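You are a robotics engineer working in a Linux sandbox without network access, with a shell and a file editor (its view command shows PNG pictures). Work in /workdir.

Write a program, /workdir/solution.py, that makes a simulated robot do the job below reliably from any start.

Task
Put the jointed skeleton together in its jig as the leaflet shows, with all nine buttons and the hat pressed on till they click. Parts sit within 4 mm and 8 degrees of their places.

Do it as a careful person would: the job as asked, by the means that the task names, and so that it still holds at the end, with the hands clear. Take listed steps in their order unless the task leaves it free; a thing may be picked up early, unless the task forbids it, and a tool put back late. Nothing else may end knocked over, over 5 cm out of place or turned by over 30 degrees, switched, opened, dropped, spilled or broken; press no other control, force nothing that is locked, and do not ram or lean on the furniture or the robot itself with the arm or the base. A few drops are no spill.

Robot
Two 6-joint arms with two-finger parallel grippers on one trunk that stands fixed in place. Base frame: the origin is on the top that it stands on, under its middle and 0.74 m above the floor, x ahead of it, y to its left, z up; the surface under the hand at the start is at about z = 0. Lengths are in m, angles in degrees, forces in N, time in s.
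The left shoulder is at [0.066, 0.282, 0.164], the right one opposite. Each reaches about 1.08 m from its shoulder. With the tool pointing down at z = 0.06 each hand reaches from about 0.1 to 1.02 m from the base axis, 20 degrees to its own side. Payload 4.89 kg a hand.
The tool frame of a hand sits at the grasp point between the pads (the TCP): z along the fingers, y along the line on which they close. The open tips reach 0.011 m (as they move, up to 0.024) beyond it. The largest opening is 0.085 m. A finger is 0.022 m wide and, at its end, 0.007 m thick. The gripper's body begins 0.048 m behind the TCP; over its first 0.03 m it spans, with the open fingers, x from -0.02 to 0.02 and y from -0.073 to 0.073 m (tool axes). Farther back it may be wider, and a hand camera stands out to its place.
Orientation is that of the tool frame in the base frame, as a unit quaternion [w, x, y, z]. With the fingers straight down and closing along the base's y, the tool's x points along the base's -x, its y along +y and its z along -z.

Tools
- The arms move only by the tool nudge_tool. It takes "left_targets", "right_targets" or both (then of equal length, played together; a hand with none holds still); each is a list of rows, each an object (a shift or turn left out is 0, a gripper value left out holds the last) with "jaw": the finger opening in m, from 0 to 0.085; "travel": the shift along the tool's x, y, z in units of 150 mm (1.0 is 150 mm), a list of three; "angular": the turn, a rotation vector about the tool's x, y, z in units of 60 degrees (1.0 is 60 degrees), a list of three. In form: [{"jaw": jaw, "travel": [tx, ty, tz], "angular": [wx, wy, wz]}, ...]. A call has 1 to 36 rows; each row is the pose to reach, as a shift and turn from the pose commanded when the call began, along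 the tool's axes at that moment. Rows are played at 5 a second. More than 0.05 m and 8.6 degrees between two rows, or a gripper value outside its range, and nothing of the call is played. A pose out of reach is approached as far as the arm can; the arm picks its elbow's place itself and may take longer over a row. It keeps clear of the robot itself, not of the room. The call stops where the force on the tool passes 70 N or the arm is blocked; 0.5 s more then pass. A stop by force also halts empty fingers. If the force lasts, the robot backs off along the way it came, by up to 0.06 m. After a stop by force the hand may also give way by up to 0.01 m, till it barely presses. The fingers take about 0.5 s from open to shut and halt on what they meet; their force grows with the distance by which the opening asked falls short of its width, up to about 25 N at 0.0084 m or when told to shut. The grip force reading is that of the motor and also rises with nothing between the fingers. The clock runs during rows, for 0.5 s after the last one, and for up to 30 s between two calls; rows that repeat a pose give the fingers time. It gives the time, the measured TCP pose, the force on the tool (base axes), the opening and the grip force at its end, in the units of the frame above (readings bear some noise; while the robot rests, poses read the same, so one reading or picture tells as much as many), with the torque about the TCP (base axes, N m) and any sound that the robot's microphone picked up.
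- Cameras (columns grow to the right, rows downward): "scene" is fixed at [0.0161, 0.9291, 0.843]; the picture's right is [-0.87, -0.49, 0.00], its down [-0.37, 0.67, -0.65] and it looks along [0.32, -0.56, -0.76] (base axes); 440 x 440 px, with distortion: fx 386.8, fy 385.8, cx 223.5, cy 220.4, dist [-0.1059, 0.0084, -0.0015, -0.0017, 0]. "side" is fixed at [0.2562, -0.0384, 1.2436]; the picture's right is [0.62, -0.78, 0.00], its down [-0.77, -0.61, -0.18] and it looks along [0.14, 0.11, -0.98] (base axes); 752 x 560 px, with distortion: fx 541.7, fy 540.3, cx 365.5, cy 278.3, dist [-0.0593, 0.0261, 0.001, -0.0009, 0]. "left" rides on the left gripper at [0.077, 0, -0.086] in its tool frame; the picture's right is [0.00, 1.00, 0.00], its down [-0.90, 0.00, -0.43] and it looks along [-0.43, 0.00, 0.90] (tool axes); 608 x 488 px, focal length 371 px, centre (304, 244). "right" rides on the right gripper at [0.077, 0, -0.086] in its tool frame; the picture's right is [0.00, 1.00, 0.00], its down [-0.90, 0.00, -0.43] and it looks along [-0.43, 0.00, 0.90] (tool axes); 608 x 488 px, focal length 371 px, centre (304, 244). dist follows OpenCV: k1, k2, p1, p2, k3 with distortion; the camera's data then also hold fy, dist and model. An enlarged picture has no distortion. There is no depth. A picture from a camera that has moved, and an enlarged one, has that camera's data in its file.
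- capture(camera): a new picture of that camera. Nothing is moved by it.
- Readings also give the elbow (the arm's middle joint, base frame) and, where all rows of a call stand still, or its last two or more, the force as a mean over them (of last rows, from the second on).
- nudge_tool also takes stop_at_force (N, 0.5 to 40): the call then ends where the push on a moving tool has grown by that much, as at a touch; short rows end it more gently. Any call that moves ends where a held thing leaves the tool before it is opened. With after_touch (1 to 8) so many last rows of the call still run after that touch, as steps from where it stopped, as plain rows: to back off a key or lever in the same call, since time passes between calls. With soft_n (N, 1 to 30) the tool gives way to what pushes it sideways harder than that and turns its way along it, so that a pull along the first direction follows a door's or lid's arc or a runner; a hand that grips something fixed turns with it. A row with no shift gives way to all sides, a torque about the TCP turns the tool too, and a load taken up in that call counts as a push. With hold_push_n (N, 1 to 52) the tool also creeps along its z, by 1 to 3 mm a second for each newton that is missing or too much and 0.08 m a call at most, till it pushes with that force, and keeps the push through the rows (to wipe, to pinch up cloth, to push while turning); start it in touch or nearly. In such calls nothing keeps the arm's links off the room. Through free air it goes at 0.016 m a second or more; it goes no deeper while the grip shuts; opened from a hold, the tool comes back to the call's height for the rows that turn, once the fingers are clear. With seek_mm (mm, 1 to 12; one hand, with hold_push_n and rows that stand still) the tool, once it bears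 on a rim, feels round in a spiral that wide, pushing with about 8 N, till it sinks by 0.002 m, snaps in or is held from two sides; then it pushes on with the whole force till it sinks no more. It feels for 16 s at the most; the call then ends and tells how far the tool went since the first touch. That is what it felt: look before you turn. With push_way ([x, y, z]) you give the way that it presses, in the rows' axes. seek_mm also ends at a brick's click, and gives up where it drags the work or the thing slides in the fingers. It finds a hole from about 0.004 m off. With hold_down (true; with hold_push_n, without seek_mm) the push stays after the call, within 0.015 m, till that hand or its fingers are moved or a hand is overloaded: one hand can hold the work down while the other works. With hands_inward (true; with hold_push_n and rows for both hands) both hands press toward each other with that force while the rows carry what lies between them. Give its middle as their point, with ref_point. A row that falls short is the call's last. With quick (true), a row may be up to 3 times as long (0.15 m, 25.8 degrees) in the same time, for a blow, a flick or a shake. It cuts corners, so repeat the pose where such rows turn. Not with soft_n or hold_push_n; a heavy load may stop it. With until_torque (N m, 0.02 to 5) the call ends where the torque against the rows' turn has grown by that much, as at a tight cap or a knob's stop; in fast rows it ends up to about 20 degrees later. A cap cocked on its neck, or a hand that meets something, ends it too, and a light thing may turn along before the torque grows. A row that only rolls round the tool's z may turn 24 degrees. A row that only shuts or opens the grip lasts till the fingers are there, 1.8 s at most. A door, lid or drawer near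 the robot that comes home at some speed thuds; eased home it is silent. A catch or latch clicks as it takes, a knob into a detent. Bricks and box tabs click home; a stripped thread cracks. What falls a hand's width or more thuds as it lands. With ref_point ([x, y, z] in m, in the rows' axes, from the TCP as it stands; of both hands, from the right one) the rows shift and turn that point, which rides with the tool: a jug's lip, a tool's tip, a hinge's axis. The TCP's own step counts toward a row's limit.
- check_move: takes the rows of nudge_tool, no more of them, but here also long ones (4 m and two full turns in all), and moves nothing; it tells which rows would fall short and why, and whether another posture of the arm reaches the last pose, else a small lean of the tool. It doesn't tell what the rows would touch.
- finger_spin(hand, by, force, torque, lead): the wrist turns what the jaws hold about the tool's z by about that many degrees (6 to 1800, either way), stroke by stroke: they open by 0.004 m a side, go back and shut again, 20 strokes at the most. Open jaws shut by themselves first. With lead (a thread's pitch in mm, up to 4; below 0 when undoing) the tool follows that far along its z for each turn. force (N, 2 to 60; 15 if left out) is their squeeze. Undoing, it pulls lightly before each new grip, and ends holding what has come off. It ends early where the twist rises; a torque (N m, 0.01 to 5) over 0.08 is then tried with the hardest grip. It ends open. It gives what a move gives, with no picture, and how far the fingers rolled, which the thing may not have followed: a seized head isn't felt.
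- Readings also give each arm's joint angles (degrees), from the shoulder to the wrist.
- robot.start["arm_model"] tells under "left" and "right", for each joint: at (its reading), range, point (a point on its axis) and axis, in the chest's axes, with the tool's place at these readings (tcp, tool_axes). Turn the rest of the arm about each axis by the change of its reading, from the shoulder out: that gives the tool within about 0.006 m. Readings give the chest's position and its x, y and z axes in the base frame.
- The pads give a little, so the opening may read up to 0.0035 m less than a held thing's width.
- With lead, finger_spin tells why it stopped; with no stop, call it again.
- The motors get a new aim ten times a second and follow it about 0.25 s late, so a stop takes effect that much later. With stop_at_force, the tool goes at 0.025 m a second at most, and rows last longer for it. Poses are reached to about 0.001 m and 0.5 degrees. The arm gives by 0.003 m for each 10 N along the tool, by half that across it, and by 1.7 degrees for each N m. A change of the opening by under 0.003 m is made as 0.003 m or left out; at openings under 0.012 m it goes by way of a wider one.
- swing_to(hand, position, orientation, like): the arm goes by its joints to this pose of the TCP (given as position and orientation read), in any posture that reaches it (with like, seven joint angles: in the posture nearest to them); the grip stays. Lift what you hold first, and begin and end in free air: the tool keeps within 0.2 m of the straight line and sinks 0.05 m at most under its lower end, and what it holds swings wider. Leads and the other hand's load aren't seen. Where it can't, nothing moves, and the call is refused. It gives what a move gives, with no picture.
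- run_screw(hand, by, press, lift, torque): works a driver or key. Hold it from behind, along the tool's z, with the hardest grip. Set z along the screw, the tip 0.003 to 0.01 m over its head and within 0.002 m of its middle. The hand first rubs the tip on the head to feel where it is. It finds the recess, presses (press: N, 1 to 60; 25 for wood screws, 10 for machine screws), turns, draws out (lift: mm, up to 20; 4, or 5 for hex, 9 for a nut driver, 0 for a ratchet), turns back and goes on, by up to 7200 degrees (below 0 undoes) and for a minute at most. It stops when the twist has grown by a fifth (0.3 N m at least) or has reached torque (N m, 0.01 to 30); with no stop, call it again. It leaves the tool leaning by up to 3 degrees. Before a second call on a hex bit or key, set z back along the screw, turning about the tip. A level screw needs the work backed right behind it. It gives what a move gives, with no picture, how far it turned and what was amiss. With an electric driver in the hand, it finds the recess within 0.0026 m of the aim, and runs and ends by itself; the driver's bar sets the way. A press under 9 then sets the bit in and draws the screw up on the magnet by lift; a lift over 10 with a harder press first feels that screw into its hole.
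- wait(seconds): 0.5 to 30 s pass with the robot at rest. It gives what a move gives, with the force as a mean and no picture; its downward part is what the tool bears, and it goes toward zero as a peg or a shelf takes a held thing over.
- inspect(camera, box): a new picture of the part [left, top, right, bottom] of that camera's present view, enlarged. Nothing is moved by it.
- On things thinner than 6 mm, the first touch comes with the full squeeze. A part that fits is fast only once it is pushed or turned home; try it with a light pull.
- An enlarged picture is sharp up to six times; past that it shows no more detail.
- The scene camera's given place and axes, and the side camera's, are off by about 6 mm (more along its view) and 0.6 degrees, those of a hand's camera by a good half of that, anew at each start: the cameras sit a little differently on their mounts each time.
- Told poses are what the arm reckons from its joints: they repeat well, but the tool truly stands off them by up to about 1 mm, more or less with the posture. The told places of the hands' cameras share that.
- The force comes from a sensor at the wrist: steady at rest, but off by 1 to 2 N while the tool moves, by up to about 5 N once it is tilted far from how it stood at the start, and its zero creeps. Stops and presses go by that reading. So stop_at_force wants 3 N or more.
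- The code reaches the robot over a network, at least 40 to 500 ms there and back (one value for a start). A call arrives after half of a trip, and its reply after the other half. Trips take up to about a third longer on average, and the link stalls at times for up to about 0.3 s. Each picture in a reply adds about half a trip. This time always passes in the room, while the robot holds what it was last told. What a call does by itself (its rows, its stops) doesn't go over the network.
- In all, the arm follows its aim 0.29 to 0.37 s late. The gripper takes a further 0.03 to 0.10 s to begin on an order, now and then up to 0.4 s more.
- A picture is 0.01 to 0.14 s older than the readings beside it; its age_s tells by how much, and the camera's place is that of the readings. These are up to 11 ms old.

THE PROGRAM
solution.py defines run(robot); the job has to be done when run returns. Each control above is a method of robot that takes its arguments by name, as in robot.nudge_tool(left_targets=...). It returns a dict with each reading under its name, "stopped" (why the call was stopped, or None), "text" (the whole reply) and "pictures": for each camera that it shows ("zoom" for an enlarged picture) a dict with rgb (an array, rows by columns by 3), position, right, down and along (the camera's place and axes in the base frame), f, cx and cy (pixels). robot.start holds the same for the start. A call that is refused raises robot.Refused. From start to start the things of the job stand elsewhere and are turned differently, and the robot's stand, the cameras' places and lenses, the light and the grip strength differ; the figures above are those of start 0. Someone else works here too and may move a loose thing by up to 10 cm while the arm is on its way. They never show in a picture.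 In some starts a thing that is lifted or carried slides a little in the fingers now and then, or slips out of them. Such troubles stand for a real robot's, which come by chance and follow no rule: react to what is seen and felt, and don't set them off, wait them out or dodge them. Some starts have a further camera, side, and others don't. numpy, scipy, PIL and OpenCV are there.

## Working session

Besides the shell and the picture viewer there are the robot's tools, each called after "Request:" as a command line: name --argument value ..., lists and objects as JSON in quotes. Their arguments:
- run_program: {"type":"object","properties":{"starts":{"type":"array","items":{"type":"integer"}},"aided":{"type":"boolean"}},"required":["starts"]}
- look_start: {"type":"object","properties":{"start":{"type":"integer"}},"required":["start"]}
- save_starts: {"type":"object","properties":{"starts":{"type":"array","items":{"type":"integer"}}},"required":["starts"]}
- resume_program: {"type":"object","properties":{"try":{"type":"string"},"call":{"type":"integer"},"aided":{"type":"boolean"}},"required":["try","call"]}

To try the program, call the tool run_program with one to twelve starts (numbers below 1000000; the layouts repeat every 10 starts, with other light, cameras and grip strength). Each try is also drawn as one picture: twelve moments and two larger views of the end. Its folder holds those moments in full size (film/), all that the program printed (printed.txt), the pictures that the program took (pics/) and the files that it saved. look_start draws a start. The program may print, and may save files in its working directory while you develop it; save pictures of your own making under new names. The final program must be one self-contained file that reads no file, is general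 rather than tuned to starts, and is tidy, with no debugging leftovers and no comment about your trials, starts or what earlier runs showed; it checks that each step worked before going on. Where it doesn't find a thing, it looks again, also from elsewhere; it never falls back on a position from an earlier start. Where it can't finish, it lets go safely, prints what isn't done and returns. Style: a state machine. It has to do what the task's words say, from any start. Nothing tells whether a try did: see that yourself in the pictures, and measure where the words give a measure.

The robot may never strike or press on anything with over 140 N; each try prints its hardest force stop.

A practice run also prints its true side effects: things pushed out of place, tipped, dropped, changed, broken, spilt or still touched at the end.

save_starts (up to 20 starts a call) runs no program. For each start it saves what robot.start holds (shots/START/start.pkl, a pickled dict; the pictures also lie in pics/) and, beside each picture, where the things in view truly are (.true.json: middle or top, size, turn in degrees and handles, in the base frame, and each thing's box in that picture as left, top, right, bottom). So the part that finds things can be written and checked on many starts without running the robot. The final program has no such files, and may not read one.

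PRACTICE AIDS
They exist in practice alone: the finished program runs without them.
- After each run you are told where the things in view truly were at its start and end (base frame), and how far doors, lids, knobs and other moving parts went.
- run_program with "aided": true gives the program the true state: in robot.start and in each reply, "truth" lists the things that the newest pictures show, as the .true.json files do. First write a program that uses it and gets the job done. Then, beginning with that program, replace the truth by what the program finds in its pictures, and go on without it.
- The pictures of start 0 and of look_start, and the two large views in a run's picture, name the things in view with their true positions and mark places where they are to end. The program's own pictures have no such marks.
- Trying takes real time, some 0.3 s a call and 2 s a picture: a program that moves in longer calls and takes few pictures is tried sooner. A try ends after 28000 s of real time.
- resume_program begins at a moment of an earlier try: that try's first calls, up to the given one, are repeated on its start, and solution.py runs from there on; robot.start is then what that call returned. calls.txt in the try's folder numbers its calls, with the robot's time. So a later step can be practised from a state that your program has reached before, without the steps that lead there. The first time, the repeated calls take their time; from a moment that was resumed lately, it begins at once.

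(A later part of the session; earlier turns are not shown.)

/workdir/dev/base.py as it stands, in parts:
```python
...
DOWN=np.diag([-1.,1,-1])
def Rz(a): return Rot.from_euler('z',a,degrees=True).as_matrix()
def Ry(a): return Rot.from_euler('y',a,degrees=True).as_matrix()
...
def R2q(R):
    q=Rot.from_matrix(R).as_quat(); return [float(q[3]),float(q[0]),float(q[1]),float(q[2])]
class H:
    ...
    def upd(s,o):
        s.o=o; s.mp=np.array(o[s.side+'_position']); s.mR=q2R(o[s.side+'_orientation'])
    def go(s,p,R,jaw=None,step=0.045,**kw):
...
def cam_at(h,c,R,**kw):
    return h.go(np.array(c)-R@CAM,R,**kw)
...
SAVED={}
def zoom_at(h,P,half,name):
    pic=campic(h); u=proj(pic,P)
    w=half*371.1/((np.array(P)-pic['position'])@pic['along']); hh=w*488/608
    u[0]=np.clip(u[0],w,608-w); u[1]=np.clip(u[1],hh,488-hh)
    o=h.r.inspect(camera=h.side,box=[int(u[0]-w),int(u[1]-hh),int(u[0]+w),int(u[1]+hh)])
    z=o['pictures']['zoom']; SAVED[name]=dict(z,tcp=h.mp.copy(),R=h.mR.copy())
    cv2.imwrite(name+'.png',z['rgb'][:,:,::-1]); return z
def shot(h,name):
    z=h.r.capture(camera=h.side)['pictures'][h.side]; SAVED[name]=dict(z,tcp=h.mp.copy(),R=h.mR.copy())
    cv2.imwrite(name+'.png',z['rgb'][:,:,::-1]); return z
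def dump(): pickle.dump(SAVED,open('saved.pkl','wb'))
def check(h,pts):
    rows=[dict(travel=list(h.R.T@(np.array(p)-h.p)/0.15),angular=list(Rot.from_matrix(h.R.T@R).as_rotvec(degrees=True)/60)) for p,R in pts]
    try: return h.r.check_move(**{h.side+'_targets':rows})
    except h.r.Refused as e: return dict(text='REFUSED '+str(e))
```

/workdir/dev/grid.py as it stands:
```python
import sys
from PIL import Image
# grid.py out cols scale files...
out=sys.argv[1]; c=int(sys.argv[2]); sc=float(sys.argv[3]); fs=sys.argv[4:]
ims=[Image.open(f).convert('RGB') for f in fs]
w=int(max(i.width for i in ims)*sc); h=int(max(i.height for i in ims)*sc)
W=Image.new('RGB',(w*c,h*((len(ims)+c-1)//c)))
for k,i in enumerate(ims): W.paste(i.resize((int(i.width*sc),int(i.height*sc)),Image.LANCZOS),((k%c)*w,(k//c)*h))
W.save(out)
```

View /tmp/a.png

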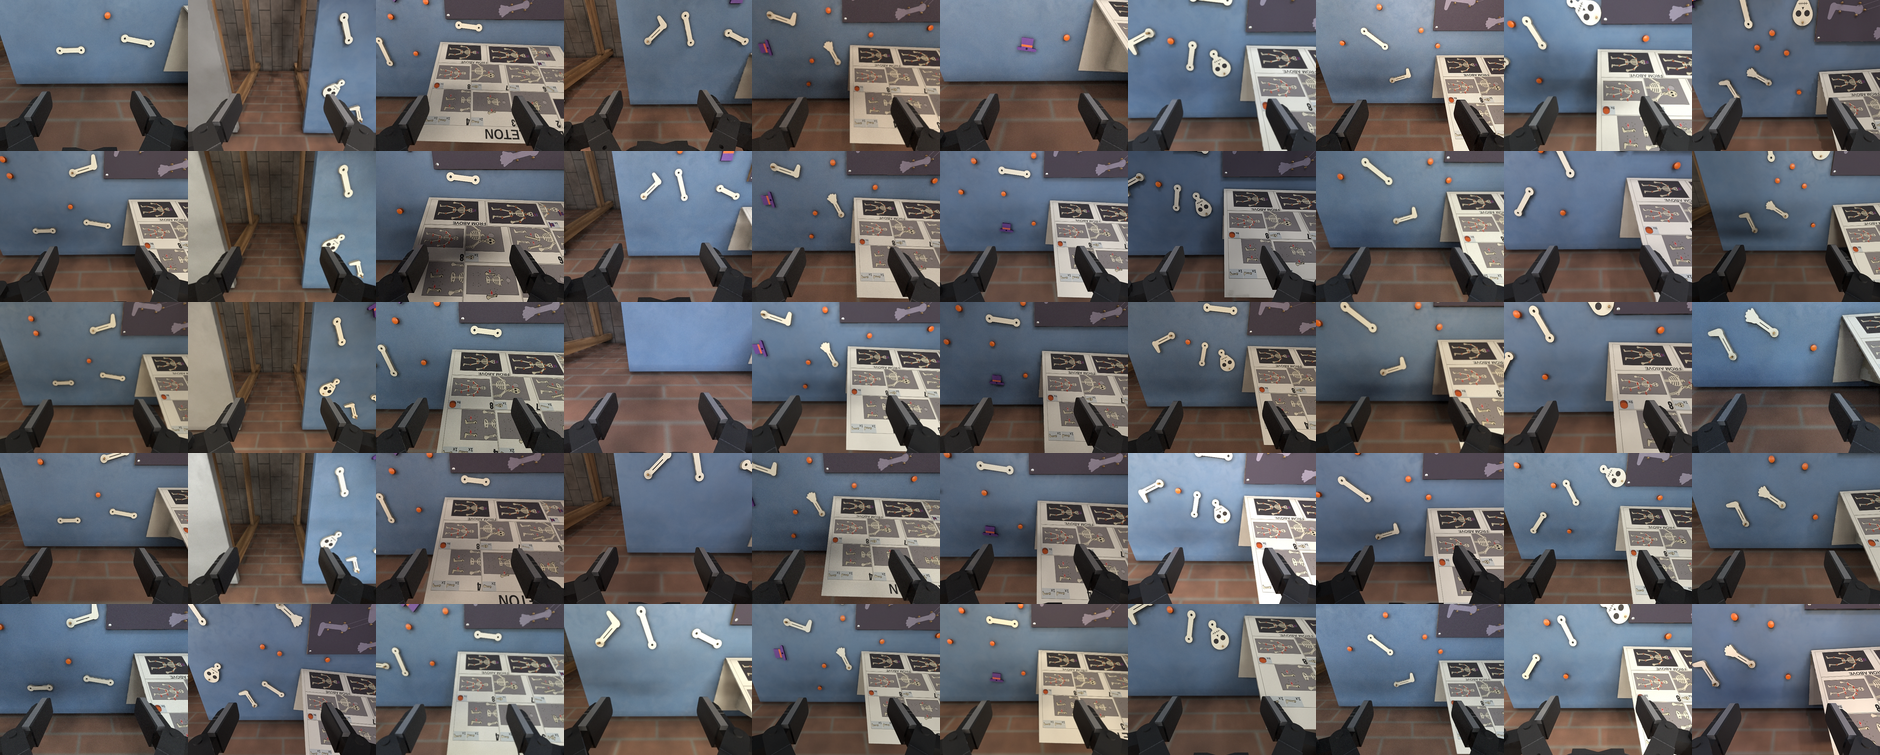

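View /tmp/b.png

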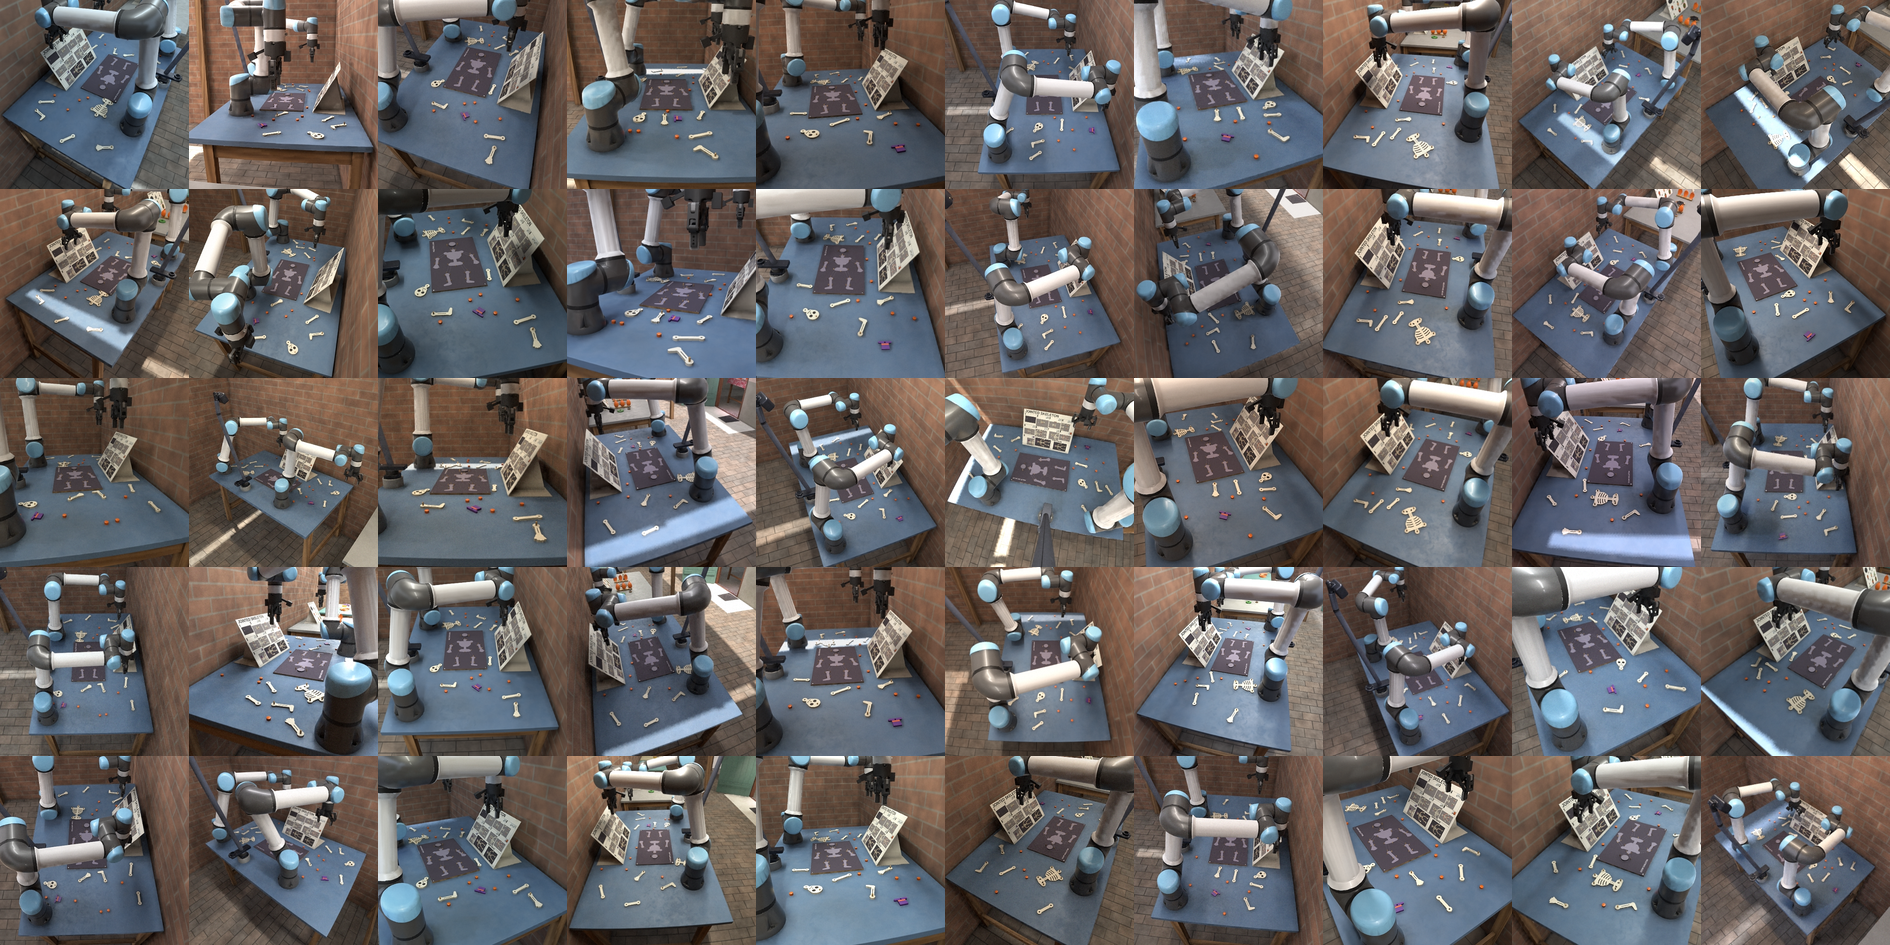

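```bash
cd /workdir; cat > dev/truth.py <<'EOF'
import json,glob,pickle,numpy as np
def things(s):
    seen={}
    for f in glob.glob(f'/workdir/shots/{s}/pics/*.true.json'):
        for t in json.load(open(f))['things']: seen[(t['name'],tuple(t['centre']))]=t
    return list(seen.values())
EOF
python3 -c "
import sys; sys.path.insert(0,'dev')
from truth import *
for l in range(10):
  for s in range(l,50,10):
    T=things(s); d=pickle.load(open(f'shots/{s}/start.pkl','rb'))
    rib=[t for t in T if t['name']=='rib cage']
    near=[]
    for t in T:
        for nm,b in (('L',(0.06,0.42)),('R',(0.06,-0.42)),('P',(0,0))):
            r=np.hypot(t['centre'][0]-b[0],t['centre'][1]-b[1])
            if r<(0.25 if nm!='P' else 0.2): near.append(f\"{t['name'][:4]}:{nm}{r:.2f}({t['centre'][0]:.2f},{t['centre'][1]:.2f})\")
    print(s,len(T),rib[0]['centre'][:2] if rib else None,rib[0]['yaw'] if rib else None,d['arm_model']['left']['point'][0],' '.join(near))
"
```

```text
0 16 [0.269, 0.396] -6.0 [0.06, 0.42, 0.0] rib :L0.21(0.27,0.40) fore:L0.21(0.14,0.62) skul:R0.20(0.10,-0.23) oran:R0.22(0.27,-0.35)
10 16 [0.269, 0.396] -6.0 [0.06, 0.42, 0.0] rib :L0.21(0.27,0.40) fore:L0.21(0.14,0.62) skul:R0.20(0.10,-0.23) oran:R0.22(0.27,-0.35)
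20 16 [0.269, 0.396] -6.0 [0.06, 0.42, 0.0] rib :L0.21(0.27,0.40) fore:L0.21(0.14,0.62) skul:R0.20(0.10,-0.23) oran:R0.22(0.27,-0.35)
30 16 [0.269, 0.396] -6.0 [0.06, 0.42, 0.0] rib :L0.21(0.27,0.40) fore:L0.21(0.14,0.62) skul:R0.20(0.10,-0.23) oran:R0.22(0.27,-0.35)
40 16 [0.269, 0.396] -6.0 [0.06, 0.42, 0.0] rib :L0.21(0.27,0.40) fore:L0.21(0.14,0.62) skul:R0.20(0.10,-0.23) oran:R0.22(0.27,-0.35)
1 16 [0.194, 0.204] 55.0 [0.06, 0.42, 0.0] fore:L0.14(0.20,0.43) shin:L0.23(0.28,0.34) fore:R0.25(0.31,-0.43) oran:L0.24(0.30,0.42) oran:R0.11(0.15,-0.48)
11 16 [0.194, 0.204] 55.0 [0.06, 0.42, 0.0] fore:L0.14(0.20,0.43) shin:L0.23(0.28,0.34) fore:R0.25(0.31,-0.43) oran:L0.24(0.30,0.42) oran:R0.11(0.15,-0.48)
21 16 [0.194, 0.204] 55.0 [0.06, 0.42, 0.0] fore:L0.14(0.20,0.43) shin:L0.23(0.28,0.34) fore:R0.25(0.31,-0.43) oran:R0.11(0.15,-0.48)
31 16 [0.194, 0.204] 55.0 [0.06, 0.42, 0.0] fore:L0.14(0.20,0.43) shin:L0.23(0.28,0.34) fore:R0.25(0.31,-0.43) oran:L0.24(0.30,0.42) oran:R0.11(0.15,-0.48)
41 16 [0.194, 0.204] 55.0 [0.06, 0.42, 0.0] fore:L0.14(0.20,0.43) shin:L0.23(0.28,0.34) fore:R0.25(0.31,-0.43) oran:L0.24(0.30,0.42) oran:R0.11(0.15,-0.48)
2 16 [0.238, 0.418] 112.0 [0.06, 0.42, 0.0] rib :L0.18(0.24,0.42) skul:P0.20(0.17,-0.10) oran:R0.22(0.24,-0.30)
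12 16 [0.238, 0.418] 112.0 [0.06, 0.42, 0.0] rib :L0.18(0.24,0.42) skul:P0.20(0.17,-0.10) oran:R0.22(0.24,-0.30)
22 16 [0.238, 0.418] 112.0 [0.06, 0.42, 0.0] rib :L0.18(0.24,0.42) skul:P0.20(0.17,-0.10) oran:R0.22(0.24,-0.30)
32 16 [0.238, 0.418] 112.0 [0.06, 0.42, 0.0] rib :L0.18(0.24,0.42) skul:P0.20(0.17,-0.10) oran:R0.22(0.24,-0.30)
42 16 [0.238, 0.418] 112.0 [0.06, 0.42, 0.0] rib :L0.18(0.24,0.42) skul:P0.20(0.17,-0.10) oran:R0.22(0.24,-0.30)
3 16 [0.073, 0.272] 73.0 [0.06, 0.42, 0.0] rib :L0.15(0.07,0.27) shin:L0.16(0.22,0.47) skul:R0.21(0.18,-0.25) oran:L0.19(0.25,0.39)
13 16 [0.073, 0.272] 73.0 [0.06, 0.42, 0.0] rib :L0.15(0.07,0.27) shin:L0.16(0.22,0.47) skul:R0.21(0.18,-0.25) oran:L0.19(0.25,0.39)
23 16 [0.074, 0.272] 73.0 [0.06, 0.42, 0.0] rib :L0.15(0.07,0.27) shin:L0.16(0.22,0.47) skul:R0.21(0.18,-0.25) oran:L0.19(0.25,0.39)
33 16 [0.073, 0.272] 73.0 [0.06, 0.42, 0.0] rib :L0.15(0.07,0.27) shin:L0.16(0.22,0.47) skul:R0.21(0.18,-0.25) oran:L0.19(0.25,0.39) oran:R0.10(0.15,-0.36)
43 16 [0.073, 0.272] 73.0 [0.06, 0.42, 0.0] rib :L0.15(0.07,0.27) shin:L0.16(0.22,0.47) skul:R0.21(0.18,-0.25) oran:L0.19(0.25,0.39) oran:R0.14(0.18,-0.36)
4 16 [0.27, 0.407] -108.0 [0.06, 0.42, 0.0] rib :L0.21(0.27,0.41) shin:L0.23(0.24,0.56) skul:R0.24(0.22,-0.25) uppe:P0.17(0.16,-0.07) oran:R0.17(0.14,-0.27)
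14 16 [0.27, 0.407] -108.0 [0.06, 0.42, 0.0] rib :L0.21(0.27,0.41) shin:L0.23(0.24,0.56) skul:R0.24(0.22,-0.25) uppe:P0.17(0.16,-0.07)
24 16 [0.27, 0.407] -108.0 [0.06, 0.42, 0.0] rib :L0.21(0.27,0.41) shin:L0.23(0.24,0.56) skul:R0.24(0.22,-0.25) uppe:P0.17(0.16,-0.07)
34 16 [0.27, 0.407] -108.0 [0.06, 0.42, 0.0] rib :L0.21(0.27,0.41) shin:L0.23(0.24,0.56) skul:R0.24(0.22,-0.25) uppe:P0.17(0.16,-0.07)
44 16 [0.27, 0.407] -108.0 [0.06, 0.42, 0.0] rib :L0.21(0.27,0.41) shin:L0.23(0.24,0.56) skul:R0.24(0.22,-0.25) uppe:P0.17(0.16,-0.07) oran:R0.17(0.14,-0.27)
5 16 [0.243, 0.457] 150.0 [0.06, 0.42, 0.0] rib :L0.19(0.24,0.46) fore:R0.15(0.09,-0.27) shin:R0.25(0.30,-0.36) uppe:R0.22(0.28,-0.44)
15 16 [0.242, 0.457] 150.0 [0.06, 0.42, 0.0] rib :L0.19(0.24,0.46) fore:R0.15(0.09,-0.27) shin:R0.25(0.30,-0.36) uppe:R0.22(0.28,-0.44)
25 16 [0.242, 0.457] 150.0 [0.06, 0.42, 0.0] rib :L0.19(0.24,0.46) fore:R0.15(0.09,-0.27) shin:R0.25(0.30,-0.36) uppe:R0.22(0.28,-0.44)
35 16 [0.243, 0.457] 150.0 [0.06, 0.42, 0.0] rib :L0.19(0.24,0.46) fore:R0.15(0.09,-0.27) shin:R0.25(0.30,-0.36) uppe:R0.22(0.28,-0.44)
45 16 [0.242, 0.457] 150.0 [0.06, 0.42, 0.0] rib :L0.19(0.24,0.46) fore:R0.15(0.09,-0.27) shin:R0.25(0.30,-0.36) uppe:R0.22(0.28,-0.44)
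6 16 [0.216, 0.405] 99.0 [0.06, 0.42, 0.0] rib :L0.16(0.22,0.41)
16 16 [0.216, 0.405] 99.0 [0.06, 0.42, 0.0] rib :L0.16(0.22,0.41)
26 16 [0.216, 0.405] 99.0 [0.06, 0.42, 0.0] rib :L0.16(0.22,0.41)
36 16 [0.216, 0.405] 99.0 [0.06, 0.42, 0.0] rib :L0.16(0.22,0.41)
46 16 [0.216, 0.405] 99.0 [0.06, 0.42, 0.0] rib :L0.16(0.22,0.41)
7 16 [0.311, 0.555] 42.0 [0.06, 0.42, 0.0] skul:P0.16(0.15,-0.05) oran:L0.14(0.20,0.39)
17 16 [0.311, 0.555] 42.0 [0.06, 0.42, 0.0] skul:P0.16(0.15,-0.05) oran:L0.14(0.20,0.39)
27 16 [0.311, 0.555] 42.0 [0.06, 0.42, 0.0] skul:P0.16(0.15,-0.05) oran:L0.14(0.20,0.39)
37 16 [0.311, 0.555] 42.0 [0.06, 0.42, 0.0] skul:P0.16(0.15,-0.05)
47 16 [0.311, 0.555] 42.0 [0.06, 0.42, 0.0] skul:P0.16(0.15,-0.05) oran:L0.14(0.20,0.39)
8 16 [0.362, 0.426] -91.0 [0.06, 0.42, 0.0] shin:L0.19(0.22,0.52) fore:P0.15(0.12,-0.10) shin:R0.22(0.28,-0.40)
18 16 [0.362, 0.426] -91.0 [0.06, 0.42, 0.0] shin:L0.19(0.22,0.52) fore:P0.15(0.12,-0.10) shin:R0.22(0.28,-0.40) oran:L0.11(0.16,0.38)
28 16 [0.362, 0.426] -91.0 [0.06, 0.42, 0.0] shin:L0.19(0.22,0.52) fore:P0.15(0.12,-0.10) shin:R0.22(0.28,-0.40) oran:L0.11(0.16,0.38)
38 16 [0.362, 0.426] -91.0 [0.06, 0.42, 0.0] shin:L0.19(0.22,0.52) fore:P0.15(0.12,-0.10) shin:R0.22(0.28,-0.40) oran:L0.11(0.16,0.38)
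48 16 [0.362, 0.426] -91.0 [0.06, 0.42, 0.0] shin:L0.19(0.22,0.52) fore:P0.15(0.12,-0.10) shin:R0.22(0.28,-0.40) oran:L0.11(0.16,0.38)
9 16 [0.272, 0.412] -13.0 [0.06, 0.42, 0.0] rib :L0.21(0.27,0.41) oran:R0.21(0.17,-0.24)
19 16 [0.272, 0.412] -13.0 [0.06, 0.42, 0.0] rib :L0.21(0.27,0.41) oran:R0.21(0.17,-0.24)
29 16 [0.272, 0.412] -13.0 [0.06, 0.42, 0.0] rib :L0.21(0.27,0.41) oran:R0.21(0.17,-0.24)
39 16 [0.272, 0.412] -13.0 [0.06, 0.42, 0.0] rib :L0.21(0.27,0.41) oran:R0.21(0.17,-0.24)
49 16 [0.272, 0.412] -13.0 [0.06, 0.42, 0.0] rib :L0.21(0.27,0.41) oran:R0.21(0.17,-0.24)
```

```bash
cd /workdir && cat > dev/kin.py <<'EOF'
MIRROR=np.array([1.,-1,1])
def rx(a): return Rot.from_euler('x',a,degrees=True).as_matrix()
def fk(side,q):
    j1,j2,j4,j5,j6,j7=q
    A=Rz(-j1); b=np.array([0.06,0.42,0.164])
    s=b+A@[0,-0.138,0]; u=A@Ry(j2)[:,2]; f=A@Ry(j2+j4)[:,2]; n=A[:,1]
    e1=s+0.425*u; e2=e1+0.131*n; w1=e2+0.392*f; w2=w1-0.127*n
    B=A@Ry(j2+j4-j5); w3=w2+0.1*B[:,0]
    R=B@rx(j6-90)@Rz(j7)@DOWN; p=w3+0.242*R[:,2]
    pts=np.array([b,s,e1,e2,w1,w2,w3,p])
    if side=='right': pts=pts*MIRROR; R=R*MIRROR*MIRROR[:,None]
    return pts,R
def ik(side,p,R,flip=False):
    p=np.array(p,float)
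    if side=='right': p=p*MIRROR; R=R*MIRROR*MIRROR[:,None]
    w=p-0.242*R[:,2]-[0.06,0.42,0.164]
    rho=np.hypot(w[0],w[1])
    if rho<0.14: return None
    th=np.degrees(np.arctan2(w[1],w[0])+np.arcsin(0.134/rho))
    ph,be,j7=Rot.from_matrix(Rz(-th)@R@DOWN).as_euler('YXZ',degrees=True)
    if flip: ph,be,j7=ph+180,-180-be,(j7+360)%360-180
    a=np.sqrt(rho**2-0.134**2)-0.1*np.cos(np.radians(ph)); h=w[2]+0.1*np.sin(np.radians(ph))
    c=(a*a+h*h-0.425**2-0.392**2)/(2*0.425*0.392)
    if abs(c)>1: return None
    j4=np.arccos(c); j2=np.arctan2(a,h)-np.arctan2(0.392*np.sin(j4),0.425+0.392*c)
    j2,j4=np.degrees([j2,j4])
    return np.array([(-th+180)%360-180,j2,j4,j2+j4-ph,be+90,j7])
def joints(h):
    q=h.o[h.side+'_joint angles']; return np.array(q[:2]+q[3:])
EOF
cat dev/base.py dev/kin.py > solution.py; cat >> solution.py <<'EOF'
import re
def run(robot):
    L=H(robot,'left'); R=H(robot,'right')
    for h in (L,R): print(joints(h),ik(h.side,h.mp,h.mR).round(1),(fk(h.side,joints(h))[0][-1]-h.mp).round(4))
    L.go([0.45,0.3,0.3],DOWN); R.go([0.45,-0.3,0.3],DOWN)
    L.go([0.40,0.15,0.12],DOWN)
    Rr=Rz(90)@Ry(-55)@DOWN
    cam_at(R,[0.40,-0.25,0.22],Rr); print(joints(R),ik('right',R.mp,R.mR).round(1))
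    for yaw in (0,90):
        for jaw in (0.085,0.03,0.0):
            o=L.go([0.40,0.15,0.12],Rz(yaw)@DOWN,jaw=jaw); o=robot.wait(seconds=1); L.upd(o); print(yaw,jaw,o['left_width'],o['left_finger_force'])
            zoom_at(R,[0.40,0.15,0.19],0.15,f'grip_{yaw}_{jaw}'); SAVED[f'grip_{yaw}_{jaw}']['other']=(L.mp.copy(),L.mR.copy())
    R.go([0.4,-0.5,0.3],DOWN)
    # touch the table with different openings
    L.go([0.5,0.33,0.1],DOWN)
    for jaw in (0.0,0.013,0.02,0.03,0.045,0.06,0.085):
        L.go([0.5,0.33,0.035],DOWN,jaw=jaw); o=robot.wait(seconds=1); L.upd(o); w=o['left_width']
        shot(L,f'fing_{jaw}')
        o=L.go([0.5,0.33,0.005],DOWN,step=0.001,stop_at_force=4)
        print('touch',jaw,w,o['left_position'],o['left_contact_force'],o['stopped'],o['clock'])
        o=robot.wait(seconds=0.6); print('   ',o['left_position'],o['left_contact_force'])
    L.go([0.5,0.33,0.1],DOWN)
    for d in (0.0002,0.0005,0.001,0.002,0.005,0.02,-0.0002,-0.0005,-0.001,-0.02):
        o=L.go(L.p+[d,d,0],DOWN); e=(L.mp-L.p)*1000; o=robot.wait(seconds=0.5); L.upd(o); print('step',d,e.round(2),((L.mp-L.p)*1000).round(2),o['left_orientation'])
    print(o['text'])
    dump()
EOF
```

```text
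(no output)
```

Request:
run_program --starts '[0]'

```text
start 0: the program ran to its end; ended at 132 s after 80 calls; force stops 0; side effects: none; picture: runs/007_start0/film.png
truly, at the start (base frame, m): rib cage middle [0.269, 0.396, 0.011], turned -6.0 degrees; forearm bone middle [0.138, 0.618, 0.011], turned 120.0 degrees; shin bone middle [0.584, 0.629, 0.011], turned -100.0 degrees; forearm bone middle [0.328, -0.19, 0.011], turned 125.0 degrees; shin bone middle [0.445, -0.187, 0.011], turned -165.0 degrees; skull middle [0.105, -0.23, 0.007], turned -104.0 degrees; upper arm bone middle [0.34, 0.672, 0.004], turned 147.0 degrees; thigh bone middle [0.605, 0.53, 0.004], turned 122.0 degrees; upper arm bone middle [0.666, -0.343, 0.004], turned 1.0 degrees; thigh bone middle [0.639, -0.139, 0.004], turned -11.0 degrees; orange button middle [0.39, 0.371, 0.006], turned 164.0 degrees; orange button middle [0.427, 0.415, 0.006], turned 71.0 degrees; orange button middle [0.592, 0.46, 0.006], turned 11.0 degrees; orange button middle [0.449, 0.513, 0.006], turned -9.0 degrees; orange button middle [0.472, -0.414, 0.006], turned -11.0 degrees; orange button middle [0.272, -0.347, 0.006], turned -72.0 degrees
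truly, at the end (base frame, m): rib cage middle [0.269, 0.396, 0.011], turned -6.0 degrees; forearm bone middle [0.138, 0.618, 0.011], turned 120.0 degrees; shin bone middle [0.584, 0.629, 0.011], turned -100.0 degrees; forearm bone middle [0.328, -0.19, 0.011], turned 125.0 degrees; shin bone middle [0.445, -0.187, 0.011], turned -165.0 degrees; skull middle [0.105, -0.23, 0.007], turned -104.0 degrees; upper arm bone middle [0.34, 0.672, 0.004], turned 147.0 degrees; thigh bone middle [0.605, 0.53, 0.004], turned 122.0 degrees; upper arm bone middle [0.666, -0.343, 0.004], turned 1.0 degrees; thigh bone middle [0.639, -0.139, 0.004], turned -11.0 degrees; orange button middle [0.39, 0.371, 0.006], turned 164.0 degrees; orange button middle [0.427, 0.415, 0.006], turned 71.0 degrees; orange button middle [0.592, 0.46, 0.006], turned 11.0 degrees; orange button middle [0.449, 0.513, 0.006], turned -9.0 degrees; orange button middle [0.472, -0.414, 0.006], turned -11.0 degrees; orange button middle [0.272, -0.347, 0.006], turned -72.0 degrees
d; the commanded pose now lies on the row's line, as far along as the tool got 83.8
    [0.5002, 0.3299, 0.0218] [0.4, -0.4, 0.7]
STOPPED stopped in row 18 (left hand): the force on the tool changed by as much as was asked; the commanded pose now lies on the row's line, as far along as the tool got
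touch 0.06 0.06 [0.4998, 0.33, 0.019] [-0.2, -0.3, 0.8] stopped in row 18 (left hand): the force on the tool changed by as much as was asked; the commanded pose now lies on the row's line, as far along as the tool got 93.7
    [0.4998, 0.33, 0.019] [-0.1, -0.3, 1.0]
STOPPED stopped in row 27 (left hand): the force on the tool changed by as much as was asked; the commanded pose now lies on the row's line, as far along as the tool got
touch 0.085 0.0852 [0.4998, 0.3299, 0.0111] [0.3, -0.7, 1.4] stopped in row 27 (left hand): the force on the tool changed by as much as was asked; the commanded pose now lies on the row's line, as far along as the tool got 104.7
    [0.4998, 0.33, 0.0111] [0.4, -0.6, 1.1]
step 0.0002 [-0.6 -0.1 -0.6] [-0.7 -0.1 -0.6] [0.0, 0.0, 1.0, -0.002]
step 0.0005 [-0.2  0.  -0.6] [-0.2 -0.1 -0.5] [0.0, 0.0, 1.0, -0.002]
step 0.001 [-0.3  0.5 -0.8] [-0.2  0.5 -0.7] [0.0, 0.0, 1.0, -0.002]
step 0.002 [ 0.4 -0.1 -0.1] [ 0.4  0.  -0. ] [0.0, 0.0, 1.0, -0.002]
step 0.005 [-0.4 -0.1 -0. ] [-0.5 -0.2 -0.1] [0.0, 0.0, 1.0, -0.002]
step 0.02 [-0.4  0.5  0.2] [-0.4  0.3  0.2] [0.0, 0.0, 1.0, -0.003]
step -0.0002 [-0.2  0.5  0.2] [-0.2  0.5  0.2] [0.0, 0.0, 1.0, -0.003]
step -0.0005 [-0.5  0.3  0.2] [-0.5  0.3  0.2] [0.0, 0.0, 1.0, -0.003]
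step -0.001 [0.3 0.1 0.2] [0.3 0.1 0.2] [0.0, 0.0, 1.0, -0.003]
step -0.02 [-0.4 -0.1 -0.5] [ 0.   0.2 -0.6] [0.0, -0.001, 1.0, -0.003]
clock: 131.9
left_position: [0.507, 0.3372, 0.0994]
left_orientation: [0.0, -0.001, 1.0, -0.003]
left_contact_force: [-0.1, 0.0, 0.0]
left_mean force: [0.33, -0.21, -0.2]
left_moment: [0.0, -0.01, -0.01]
left_width: 0.0852
left_finger_force: 0.0
left_joint angles: [-6.8, 3.9, 0.0, 125.0, 128.9, 89.7, -6.8]
left_elbow: [0.0902, 0.4161, 0.588]
right_position: [0.4003, -0.4997, 0.3]
right_orientation: [-0.001, -0.001, 1.0, 0.001]
right_contact_force: [0.2, 0.6, -0.1]
right_mean force: [0.37, 0.65, -0.16]
right_moment: [-0.09, 0.02, -0.02]
right_width: 0.0852
right_finger_force: 0.0
right_joint angles: [-35.7, -23.4, 0.0, 115.1, 91.7, 90.0, -35.8]
right_elbow: [-0.0732, -0.3159, 0.5541]
chest position: [0.0002, 0.0001, 0.1642]
chest axes: [[1.0, 0.0, 0.0], [0.0, 1.0, 0.0], [0.0, 0.0, 1.0]]
```

```bash
cd /workdir/runs/005_start0; cat printed.txt | cut -c1-300; python3 ../../dev/grid.py /tmp/a.png 3 1 grip_0_0.085.png grip_0_0.03.png grip_0_0.0.png grip_90_0.085.png grip_90_0.03.png fing_0.013.png
```

```text
bash: cd: /workdir/runs/005_start0: No such file or directory
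cat: printed.txt: No such file or directory
python3.13: can't open file '/workdir/../../dev/grid.py': [Errno 2] No such file or directory
```

View /tmp/a.png

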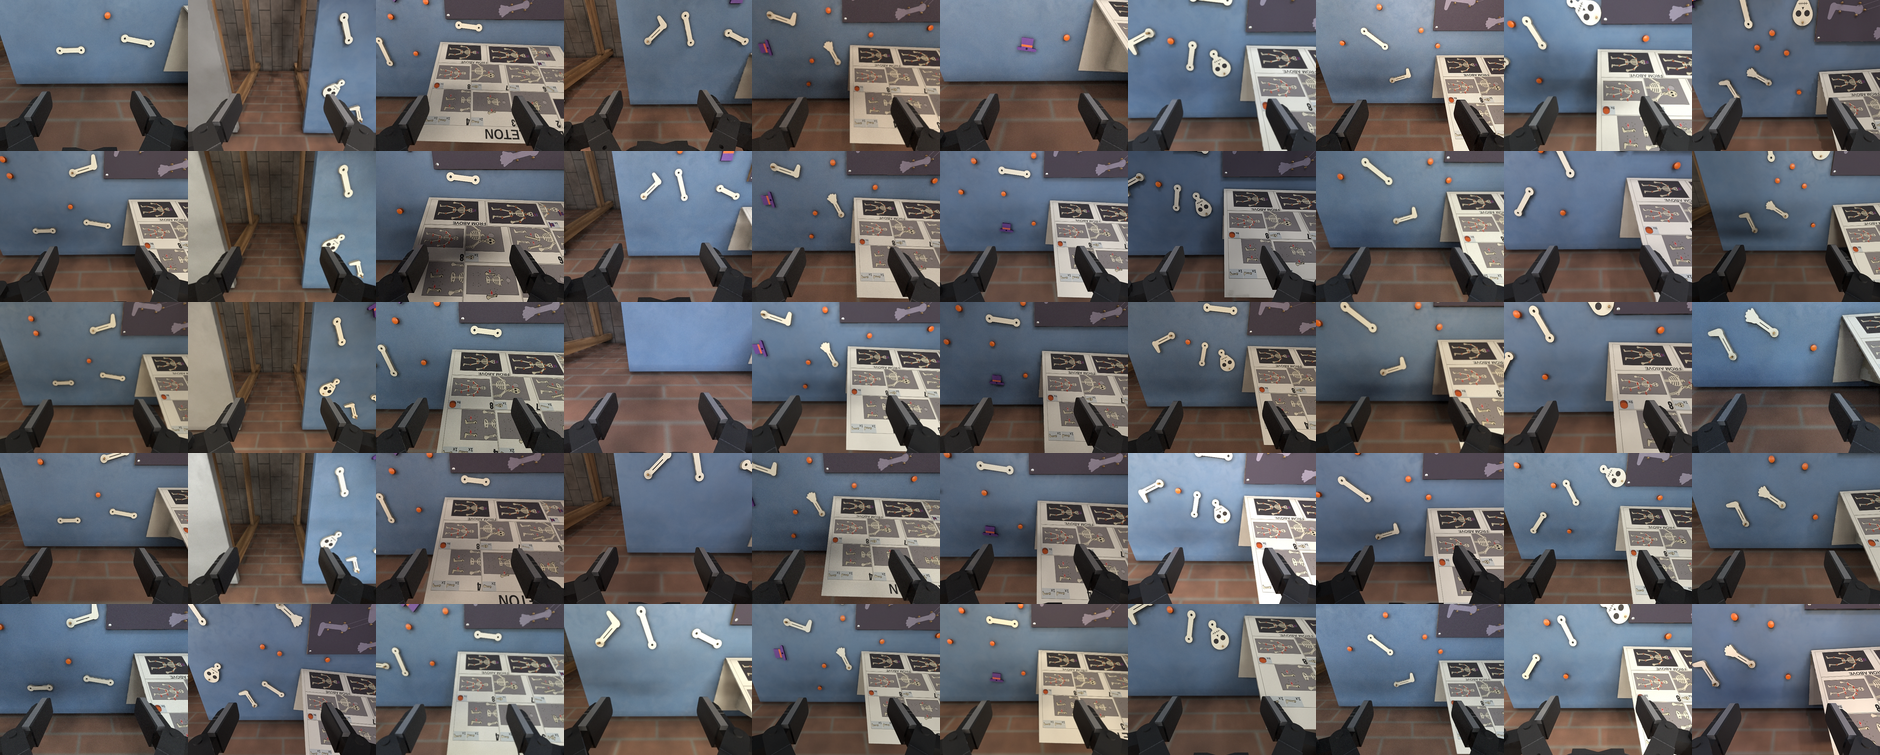

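```bash
cd /workdir/runs/007_start0; grep -v STOPPED printed.txt | cut -c1-90 | head -24; python3 ../../dev/grid.py /tmp/a.png 3 1 grip_0_0.085.png grip_0_0.03.png grip_0_0.0.png grip_90_0.085.png grip_90_0.03.png fing_0.013.png
```

```text
[-2.4  9.8 85.5 95.3 90.  -2.4] [-2.3  9.8 85.4 95.3 90.  -2.3] [-0.      0.0008 -0.0003]
[ 1.  15.4 83.5 98.8 90.   1. ] [ 1.  15.4 83.5 98.8 90.   1. ] [-0.     -0.0004  0.0003]
[  -8.2  -16.9  133.9  105.6   35.7 -104.1] [  -8.2  -16.8  133.9  105.4   35.7 -104.1]
0 0.085 0.0852 0.0
0 0.03 0.0304 0.0
0 0.0 0.0 17.9
90 0.085 0.0852 0.1
90 0.03 0.0304 0.0
90 0.0 0.0 19.5
touch 0.0 0.0 [0.5001, 0.3304, 0.0238] [0.1, 0.3, 0.7] stopped in row 13 (left hand): the 
    [0.5001, 0.3304, 0.0238] [-0.2, 0.3, 0.6]
touch 0.013 0.0127 [0.4994, 0.33, 0.0242] [0.2, 0.1, 0.2] stopped in row 13 (left hand): t
    [0.4994, 0.33, 0.0242] [-0.1, 0.0, 0.3]
touch 0.02 0.0199 [0.5007, 0.3302, 0.024] [0.2, -0.3, 0.7] stopped in row 13 (left hand): 
    [0.5007, 0.3302, 0.0241] [0.2, -0.4, 0.3]
touch 0.03 0.03 [0.5001, 0.3296, 0.0236] [0.1, -0.3, 0.4] stopped in row 15 (left hand): t
    [0.5001, 0.3296, 0.0236] [0.2, -0.3, 0.2]
touch 0.045 0.0449 [0.5002, 0.3299, 0.0218] [-0.1, 0.0, 0.8] stopped in row 16 (left hand)
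    [0.5002, 0.3299, 0.0218] [0.4, -0.4, 0.7]
touch 0.06 0.06 [0.4998, 0.33, 0.019] [-0.2, -0.3, 0.8] stopped in row 18 (left hand): the
    [0.4998, 0.33, 0.019] [-0.1, -0.3, 1.0]
touch 0.085 0.0852 [0.4998, 0.3299, 0.0111] [0.3, -0.7, 1.4] stopped in row 27 (left hand)
    [0.4998, 0.33, 0.0111] [0.4, -0.6, 1.1]
step 0.0002 [-0.6 -0.1 -0.6] [-0.7 -0.1 -0.6] [0.0, 0.0, 1.0, -0.002]
```

View /tmp/a.png

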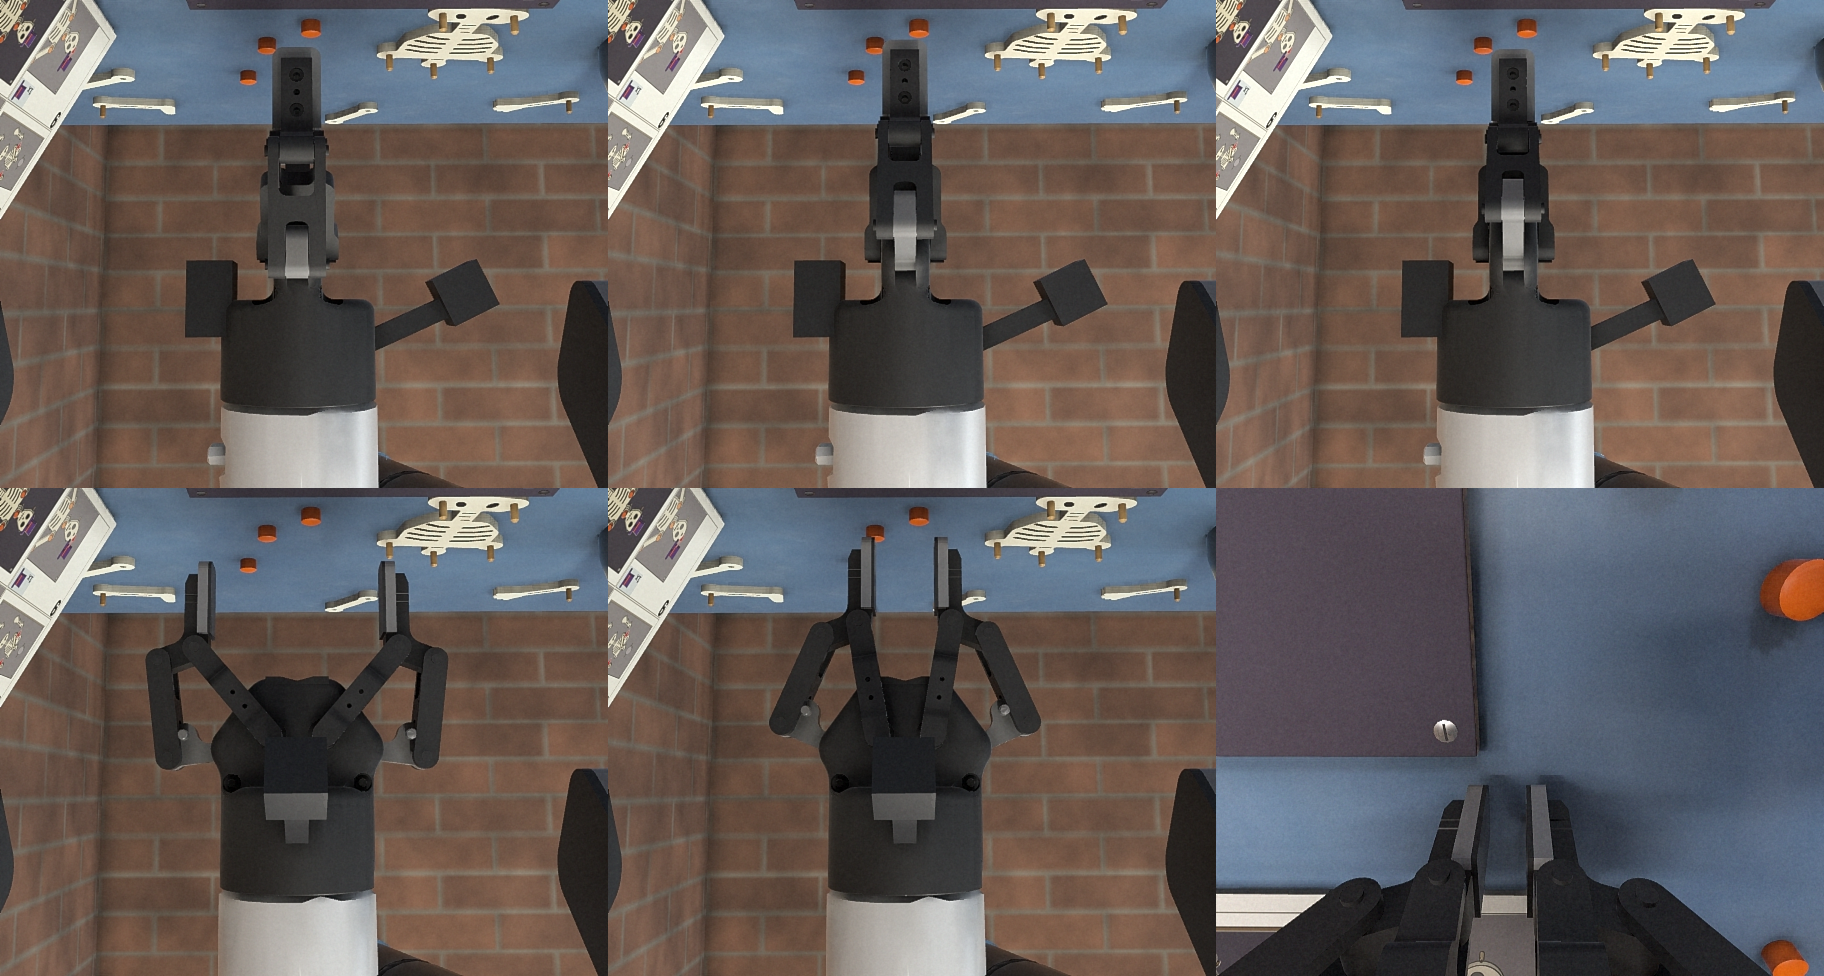

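```bash
cd /workdir && cat dev/base.py dev/kin.py > solution.py; cat >> solution.py <<'EOF'
import re
from scipy.spatial.transform import Slerp
def probe(h,other,p1,R1,p0,R0,out):
    n=35
    sl=Slerp([0,1],Rot.from_matrix([R0,R1]))
    pts=[(p0+(p1-p0)*t,sl(t).as_matrix()) for t in np.linspace(0,1,n+1)]
    t=check(h,pts)['text']
    m=re.search(r'\(row (\d+): ([^;]*);',t)
    out.append(dict(side=h.side,pts=pts,text=t,row=int(m.group(1)) if m else None,why=m.group(2) if m else None,other=joints(other),own=joints(h)))
def run(robot):
    L=H(robot,'left'); R=H(robot,'right'); rng=np.random.default_rng(0); out=[]
    L.go([0.45,0.3,0.3],DOWN); R.go([0.4,-0.55,0.3],DOWN)
    L.go([0.45,0.42,0.15],DOWN)
    b=np.array([0.06,0.42,0])
    def dirn(a): return np.array([np.cos(np.radians(a)),np.sin(np.radians(a)),0])
    for i in range(130):
        a=rng.uniform(-45,45); lean=rng.uniform(0,50); la=a+rng.uniform(-80,80)
        Rl=Rot.from_rotvec(np.cross([0,0,1],dirn(la))*lean,degrees=True).as_matrix()
        Rt=Rl@Rz(a+rng.uniform(-140,150))@DOWN; z=rng.choice([0.025,0.025,0.06,0.12])
        probe(L,R,b+dirn(a)*0.05+[0,0,z],Rt,b+dirn(a)*0.30+[0,0,z],Rt,out)
    L.go([0.35,0.1,0.15],DOWN)
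    for i in range(40):
        a=rng.uniform(-50,90); Rt=Rz(rng.uniform(-170,100))@DOWN; z=rng.choice([0.025,0.1,0.25])
        probe(L,R,dirn(a)*0.02+[0,0,z],Rt,dirn(a)*0.25+[0,0,z],Rt,out)
    bR=np.array([0.06,-0.42,0])
    L.go([0.45,0.2,0.15],DOWN)
    for j1 in (-40,-80,-120,-165):
        q=joints(R)
        for j in np.arange(q[0],j1-1,-10):
            pts,Rt=fk('right',[j,-5,110,105,90,0]); R.go(pts[-1],Rt)
        pts,Rt=fk('right',[j1,-5,110,105,90,0]); R.go(pts[-1],Rt); print(joints(R))
        for i in range(30):
            a=rng.uniform(-10,100); lean=rng.uniform(0,30)*rng.integers(2); la=a+rng.uniform(-80,80)
            Rl=Rot.from_rotvec(np.cross([0,0,1],dirn(la))*lean,degrees=True).as_matrix()
            Rt=Rl@Rz(rng.uniform(-170,100))@DOWN; z=rng.choice([0.025,0.025,0.1])
            probe(L,R,bR+dirn(a)*0.05+[0,0,z],Rt,bR+dirn(a)*0.30+[0,0,z],Rt,out)
    pickle.dump(out,open('probe.pkl','wb'))
    L.go([0.40,0.42,0.10],DOWN)
    q=ik('left',L.p,L.R,True); print('flip',q)
    for p in ([0.40,0.42,0.10],[0.33,0.42,0.15]):
        q=ik('left',p,Rz(150)@DOWN,True); print(q)
        try:
            o=robot.swing_to(hand='left',position=p,orientation=R2q(Rz(150)@DOWN),like=[q[0],q[1],0,q[2],q[3],q[4],q[5]]); print(o['text'][:330]); L.upd(o); L.p=L.mp.copy(); L.R=L.mR.copy()
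        except robot.Refused as e: print('refused',e)
    print(check(L,[([0.06+r,0.42,0.025],L.R) for r in np.arange(0.3,0.05,-0.01)])['text'])
EOF
```

```text
(no output)
```

Request:
run_program --starts '[0]'

```text
start 0: the program ran to its end; ended at 136 s after 318 calls; force stops 0; side effects: none; picture: runs/008_start0/film.png
truly, at the start (base frame, m): rib cage middle [0.269, 0.396, 0.011], turned -6.0 degrees; forearm bone middle [0.138, 0.618, 0.011], turned 120.0 degrees; shin bone middle [0.584, 0.629, 0.011], turned -100.0 degrees; forearm bone middle [0.328, -0.19, 0.011], turned 125.0 degrees; shin bone middle [0.445, -0.187, 0.011], turned -165.0 degrees; skull middle [0.105, -0.23, 0.007], turned -104.0 degrees; upper arm bone middle [0.34, 0.672, 0.004], turned 147.0 degrees; thigh bone middle [0.605, 0.53, 0.004], turned 122.0 degrees; upper arm bone middle [0.666, -0.343, 0.004], turned 1.0 degrees; thigh bone middle [0.639, -0.139, 0.004], turned -11.0 degrees; orange button middle [0.39, 0.371, 0.006], turned 164.0 degrees; orange button middle [0.427, 0.415, 0.006], turned 71.0 degrees; orange button middle [0.592, 0.46, 0.006], turned 11.0 degrees; orange button middle [0.449, 0.513, 0.006], turned -9.0 degrees; orange button middle [0.472, -0.414, 0.006], turned -11.0 degrees; orange button middle [0.272, -0.347, 0.006], turned -72.0 degrees
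truly, at the end (base frame, m): rib cage middle [0.269, 0.396, 0.011], turned -6.0 degrees; forearm bone middle [0.138, 0.618, 0.011], turned 120.0 degrees; shin bone middle [0.584, 0.629, 0.011], turned -100.0 degrees; forearm bone middle [0.328, -0.19, 0.011], turned 125.0 degrees; shin bone middle [0.445, -0.187, 0.011], turned -165.0 degrees; skull middle [0.105, -0.23, 0.007], turned -104.0 degrees; upper arm bone middle [0.34, 0.672, 0.004], turned 147.0 degrees; thigh bone middle [0.605, 0.53, 0.004], turned 122.0 degrees; upper arm bone middle [0.666, -0.343, 0.004], turned 1.0 degrees; thigh bone middle [0.639, -0.139, 0.004], turned -11.0 degrees; orange button middle [0.39, 0.371, 0.006], turned 164.0 degrees; orange button middle [0.427, 0.415, 0.006], turned 71.0 degrees; orange button middle [0.592, 0.46, 0.006], turned 11.0 degrees; orange button middle [0.449, 0.513, 0.006], turned -9.0 degrees; orange button middle [0.472, -0.414, 0.006], turned -11.0 degrees; orange button middle [0.272, -0.347, 0.006], turned -72.0 degrees
[-39.9  -4.9 110.  105.   90.2   0.3]
[-8.01e+01 -5.00e+00  1.10e+02  1.05e+02  8.99e+01  1.00e-01]
[-120.    -4.9  109.9  104.8   89.9    0. ]
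[-1.650e+02 -4.900e+00  1.100e+02  1.048e+02  9.000e+01 -1.000e-01]
flip [-23.21095533  13.4658139  113.42534238 -53.10884372 -90.
 156.78904467]
[-23.21095533  13.4658139  113.42534238 -53.10884372 -90.
 -53.21095533]
clock: 133.8
left_position: [0.4001, 0.4201, 0.1002]
left_orientation: [-0.001, 0.966, -0.259, 0.001]
left_contact_force: [0.5, -0.4, -0.2]
left_moment: [0.05, 0.06, -0.01]
left_width: 0.0852
left_finger_force: 0.0
left_joint angles: [-23.2, 13.4, 0.0, 113.5, -53.0, -90.0, -53.2]
left_elbow: [0.153, 0.452, 0.5781]
right_position
[-29.75526596  -0.60872412 120.77358729 -59.83513683 -90.
 -59.75526596]
clock: 135.4
left_position: [0.3302, 0.4201, 0.1503]
left_orientation: [-0.001, 0.966, -0.259, 0.002]
left_contact_force: [0.3, -0.1, 0.0]
left_moment: [0.0, 0.04, -0.01]
left_width: 0.0852
left_finger_force: 0.1
left_joint angles: [-29.9, -0.8, 0.0, 120.9, -59.7, -89.9, -59.9]
left_elbow: [0.0578, 0.4108, 0.5893]
right_position
left hand would fall short: row 12, 13, 14, 15, 16, 17, 18, 19, 20, 21, 22, 23, 24, 25 (row 12: the arm would meet the robot's body; short by 0.006 m and 0.0 degrees; no clear posture reaches the last pose from here)
```

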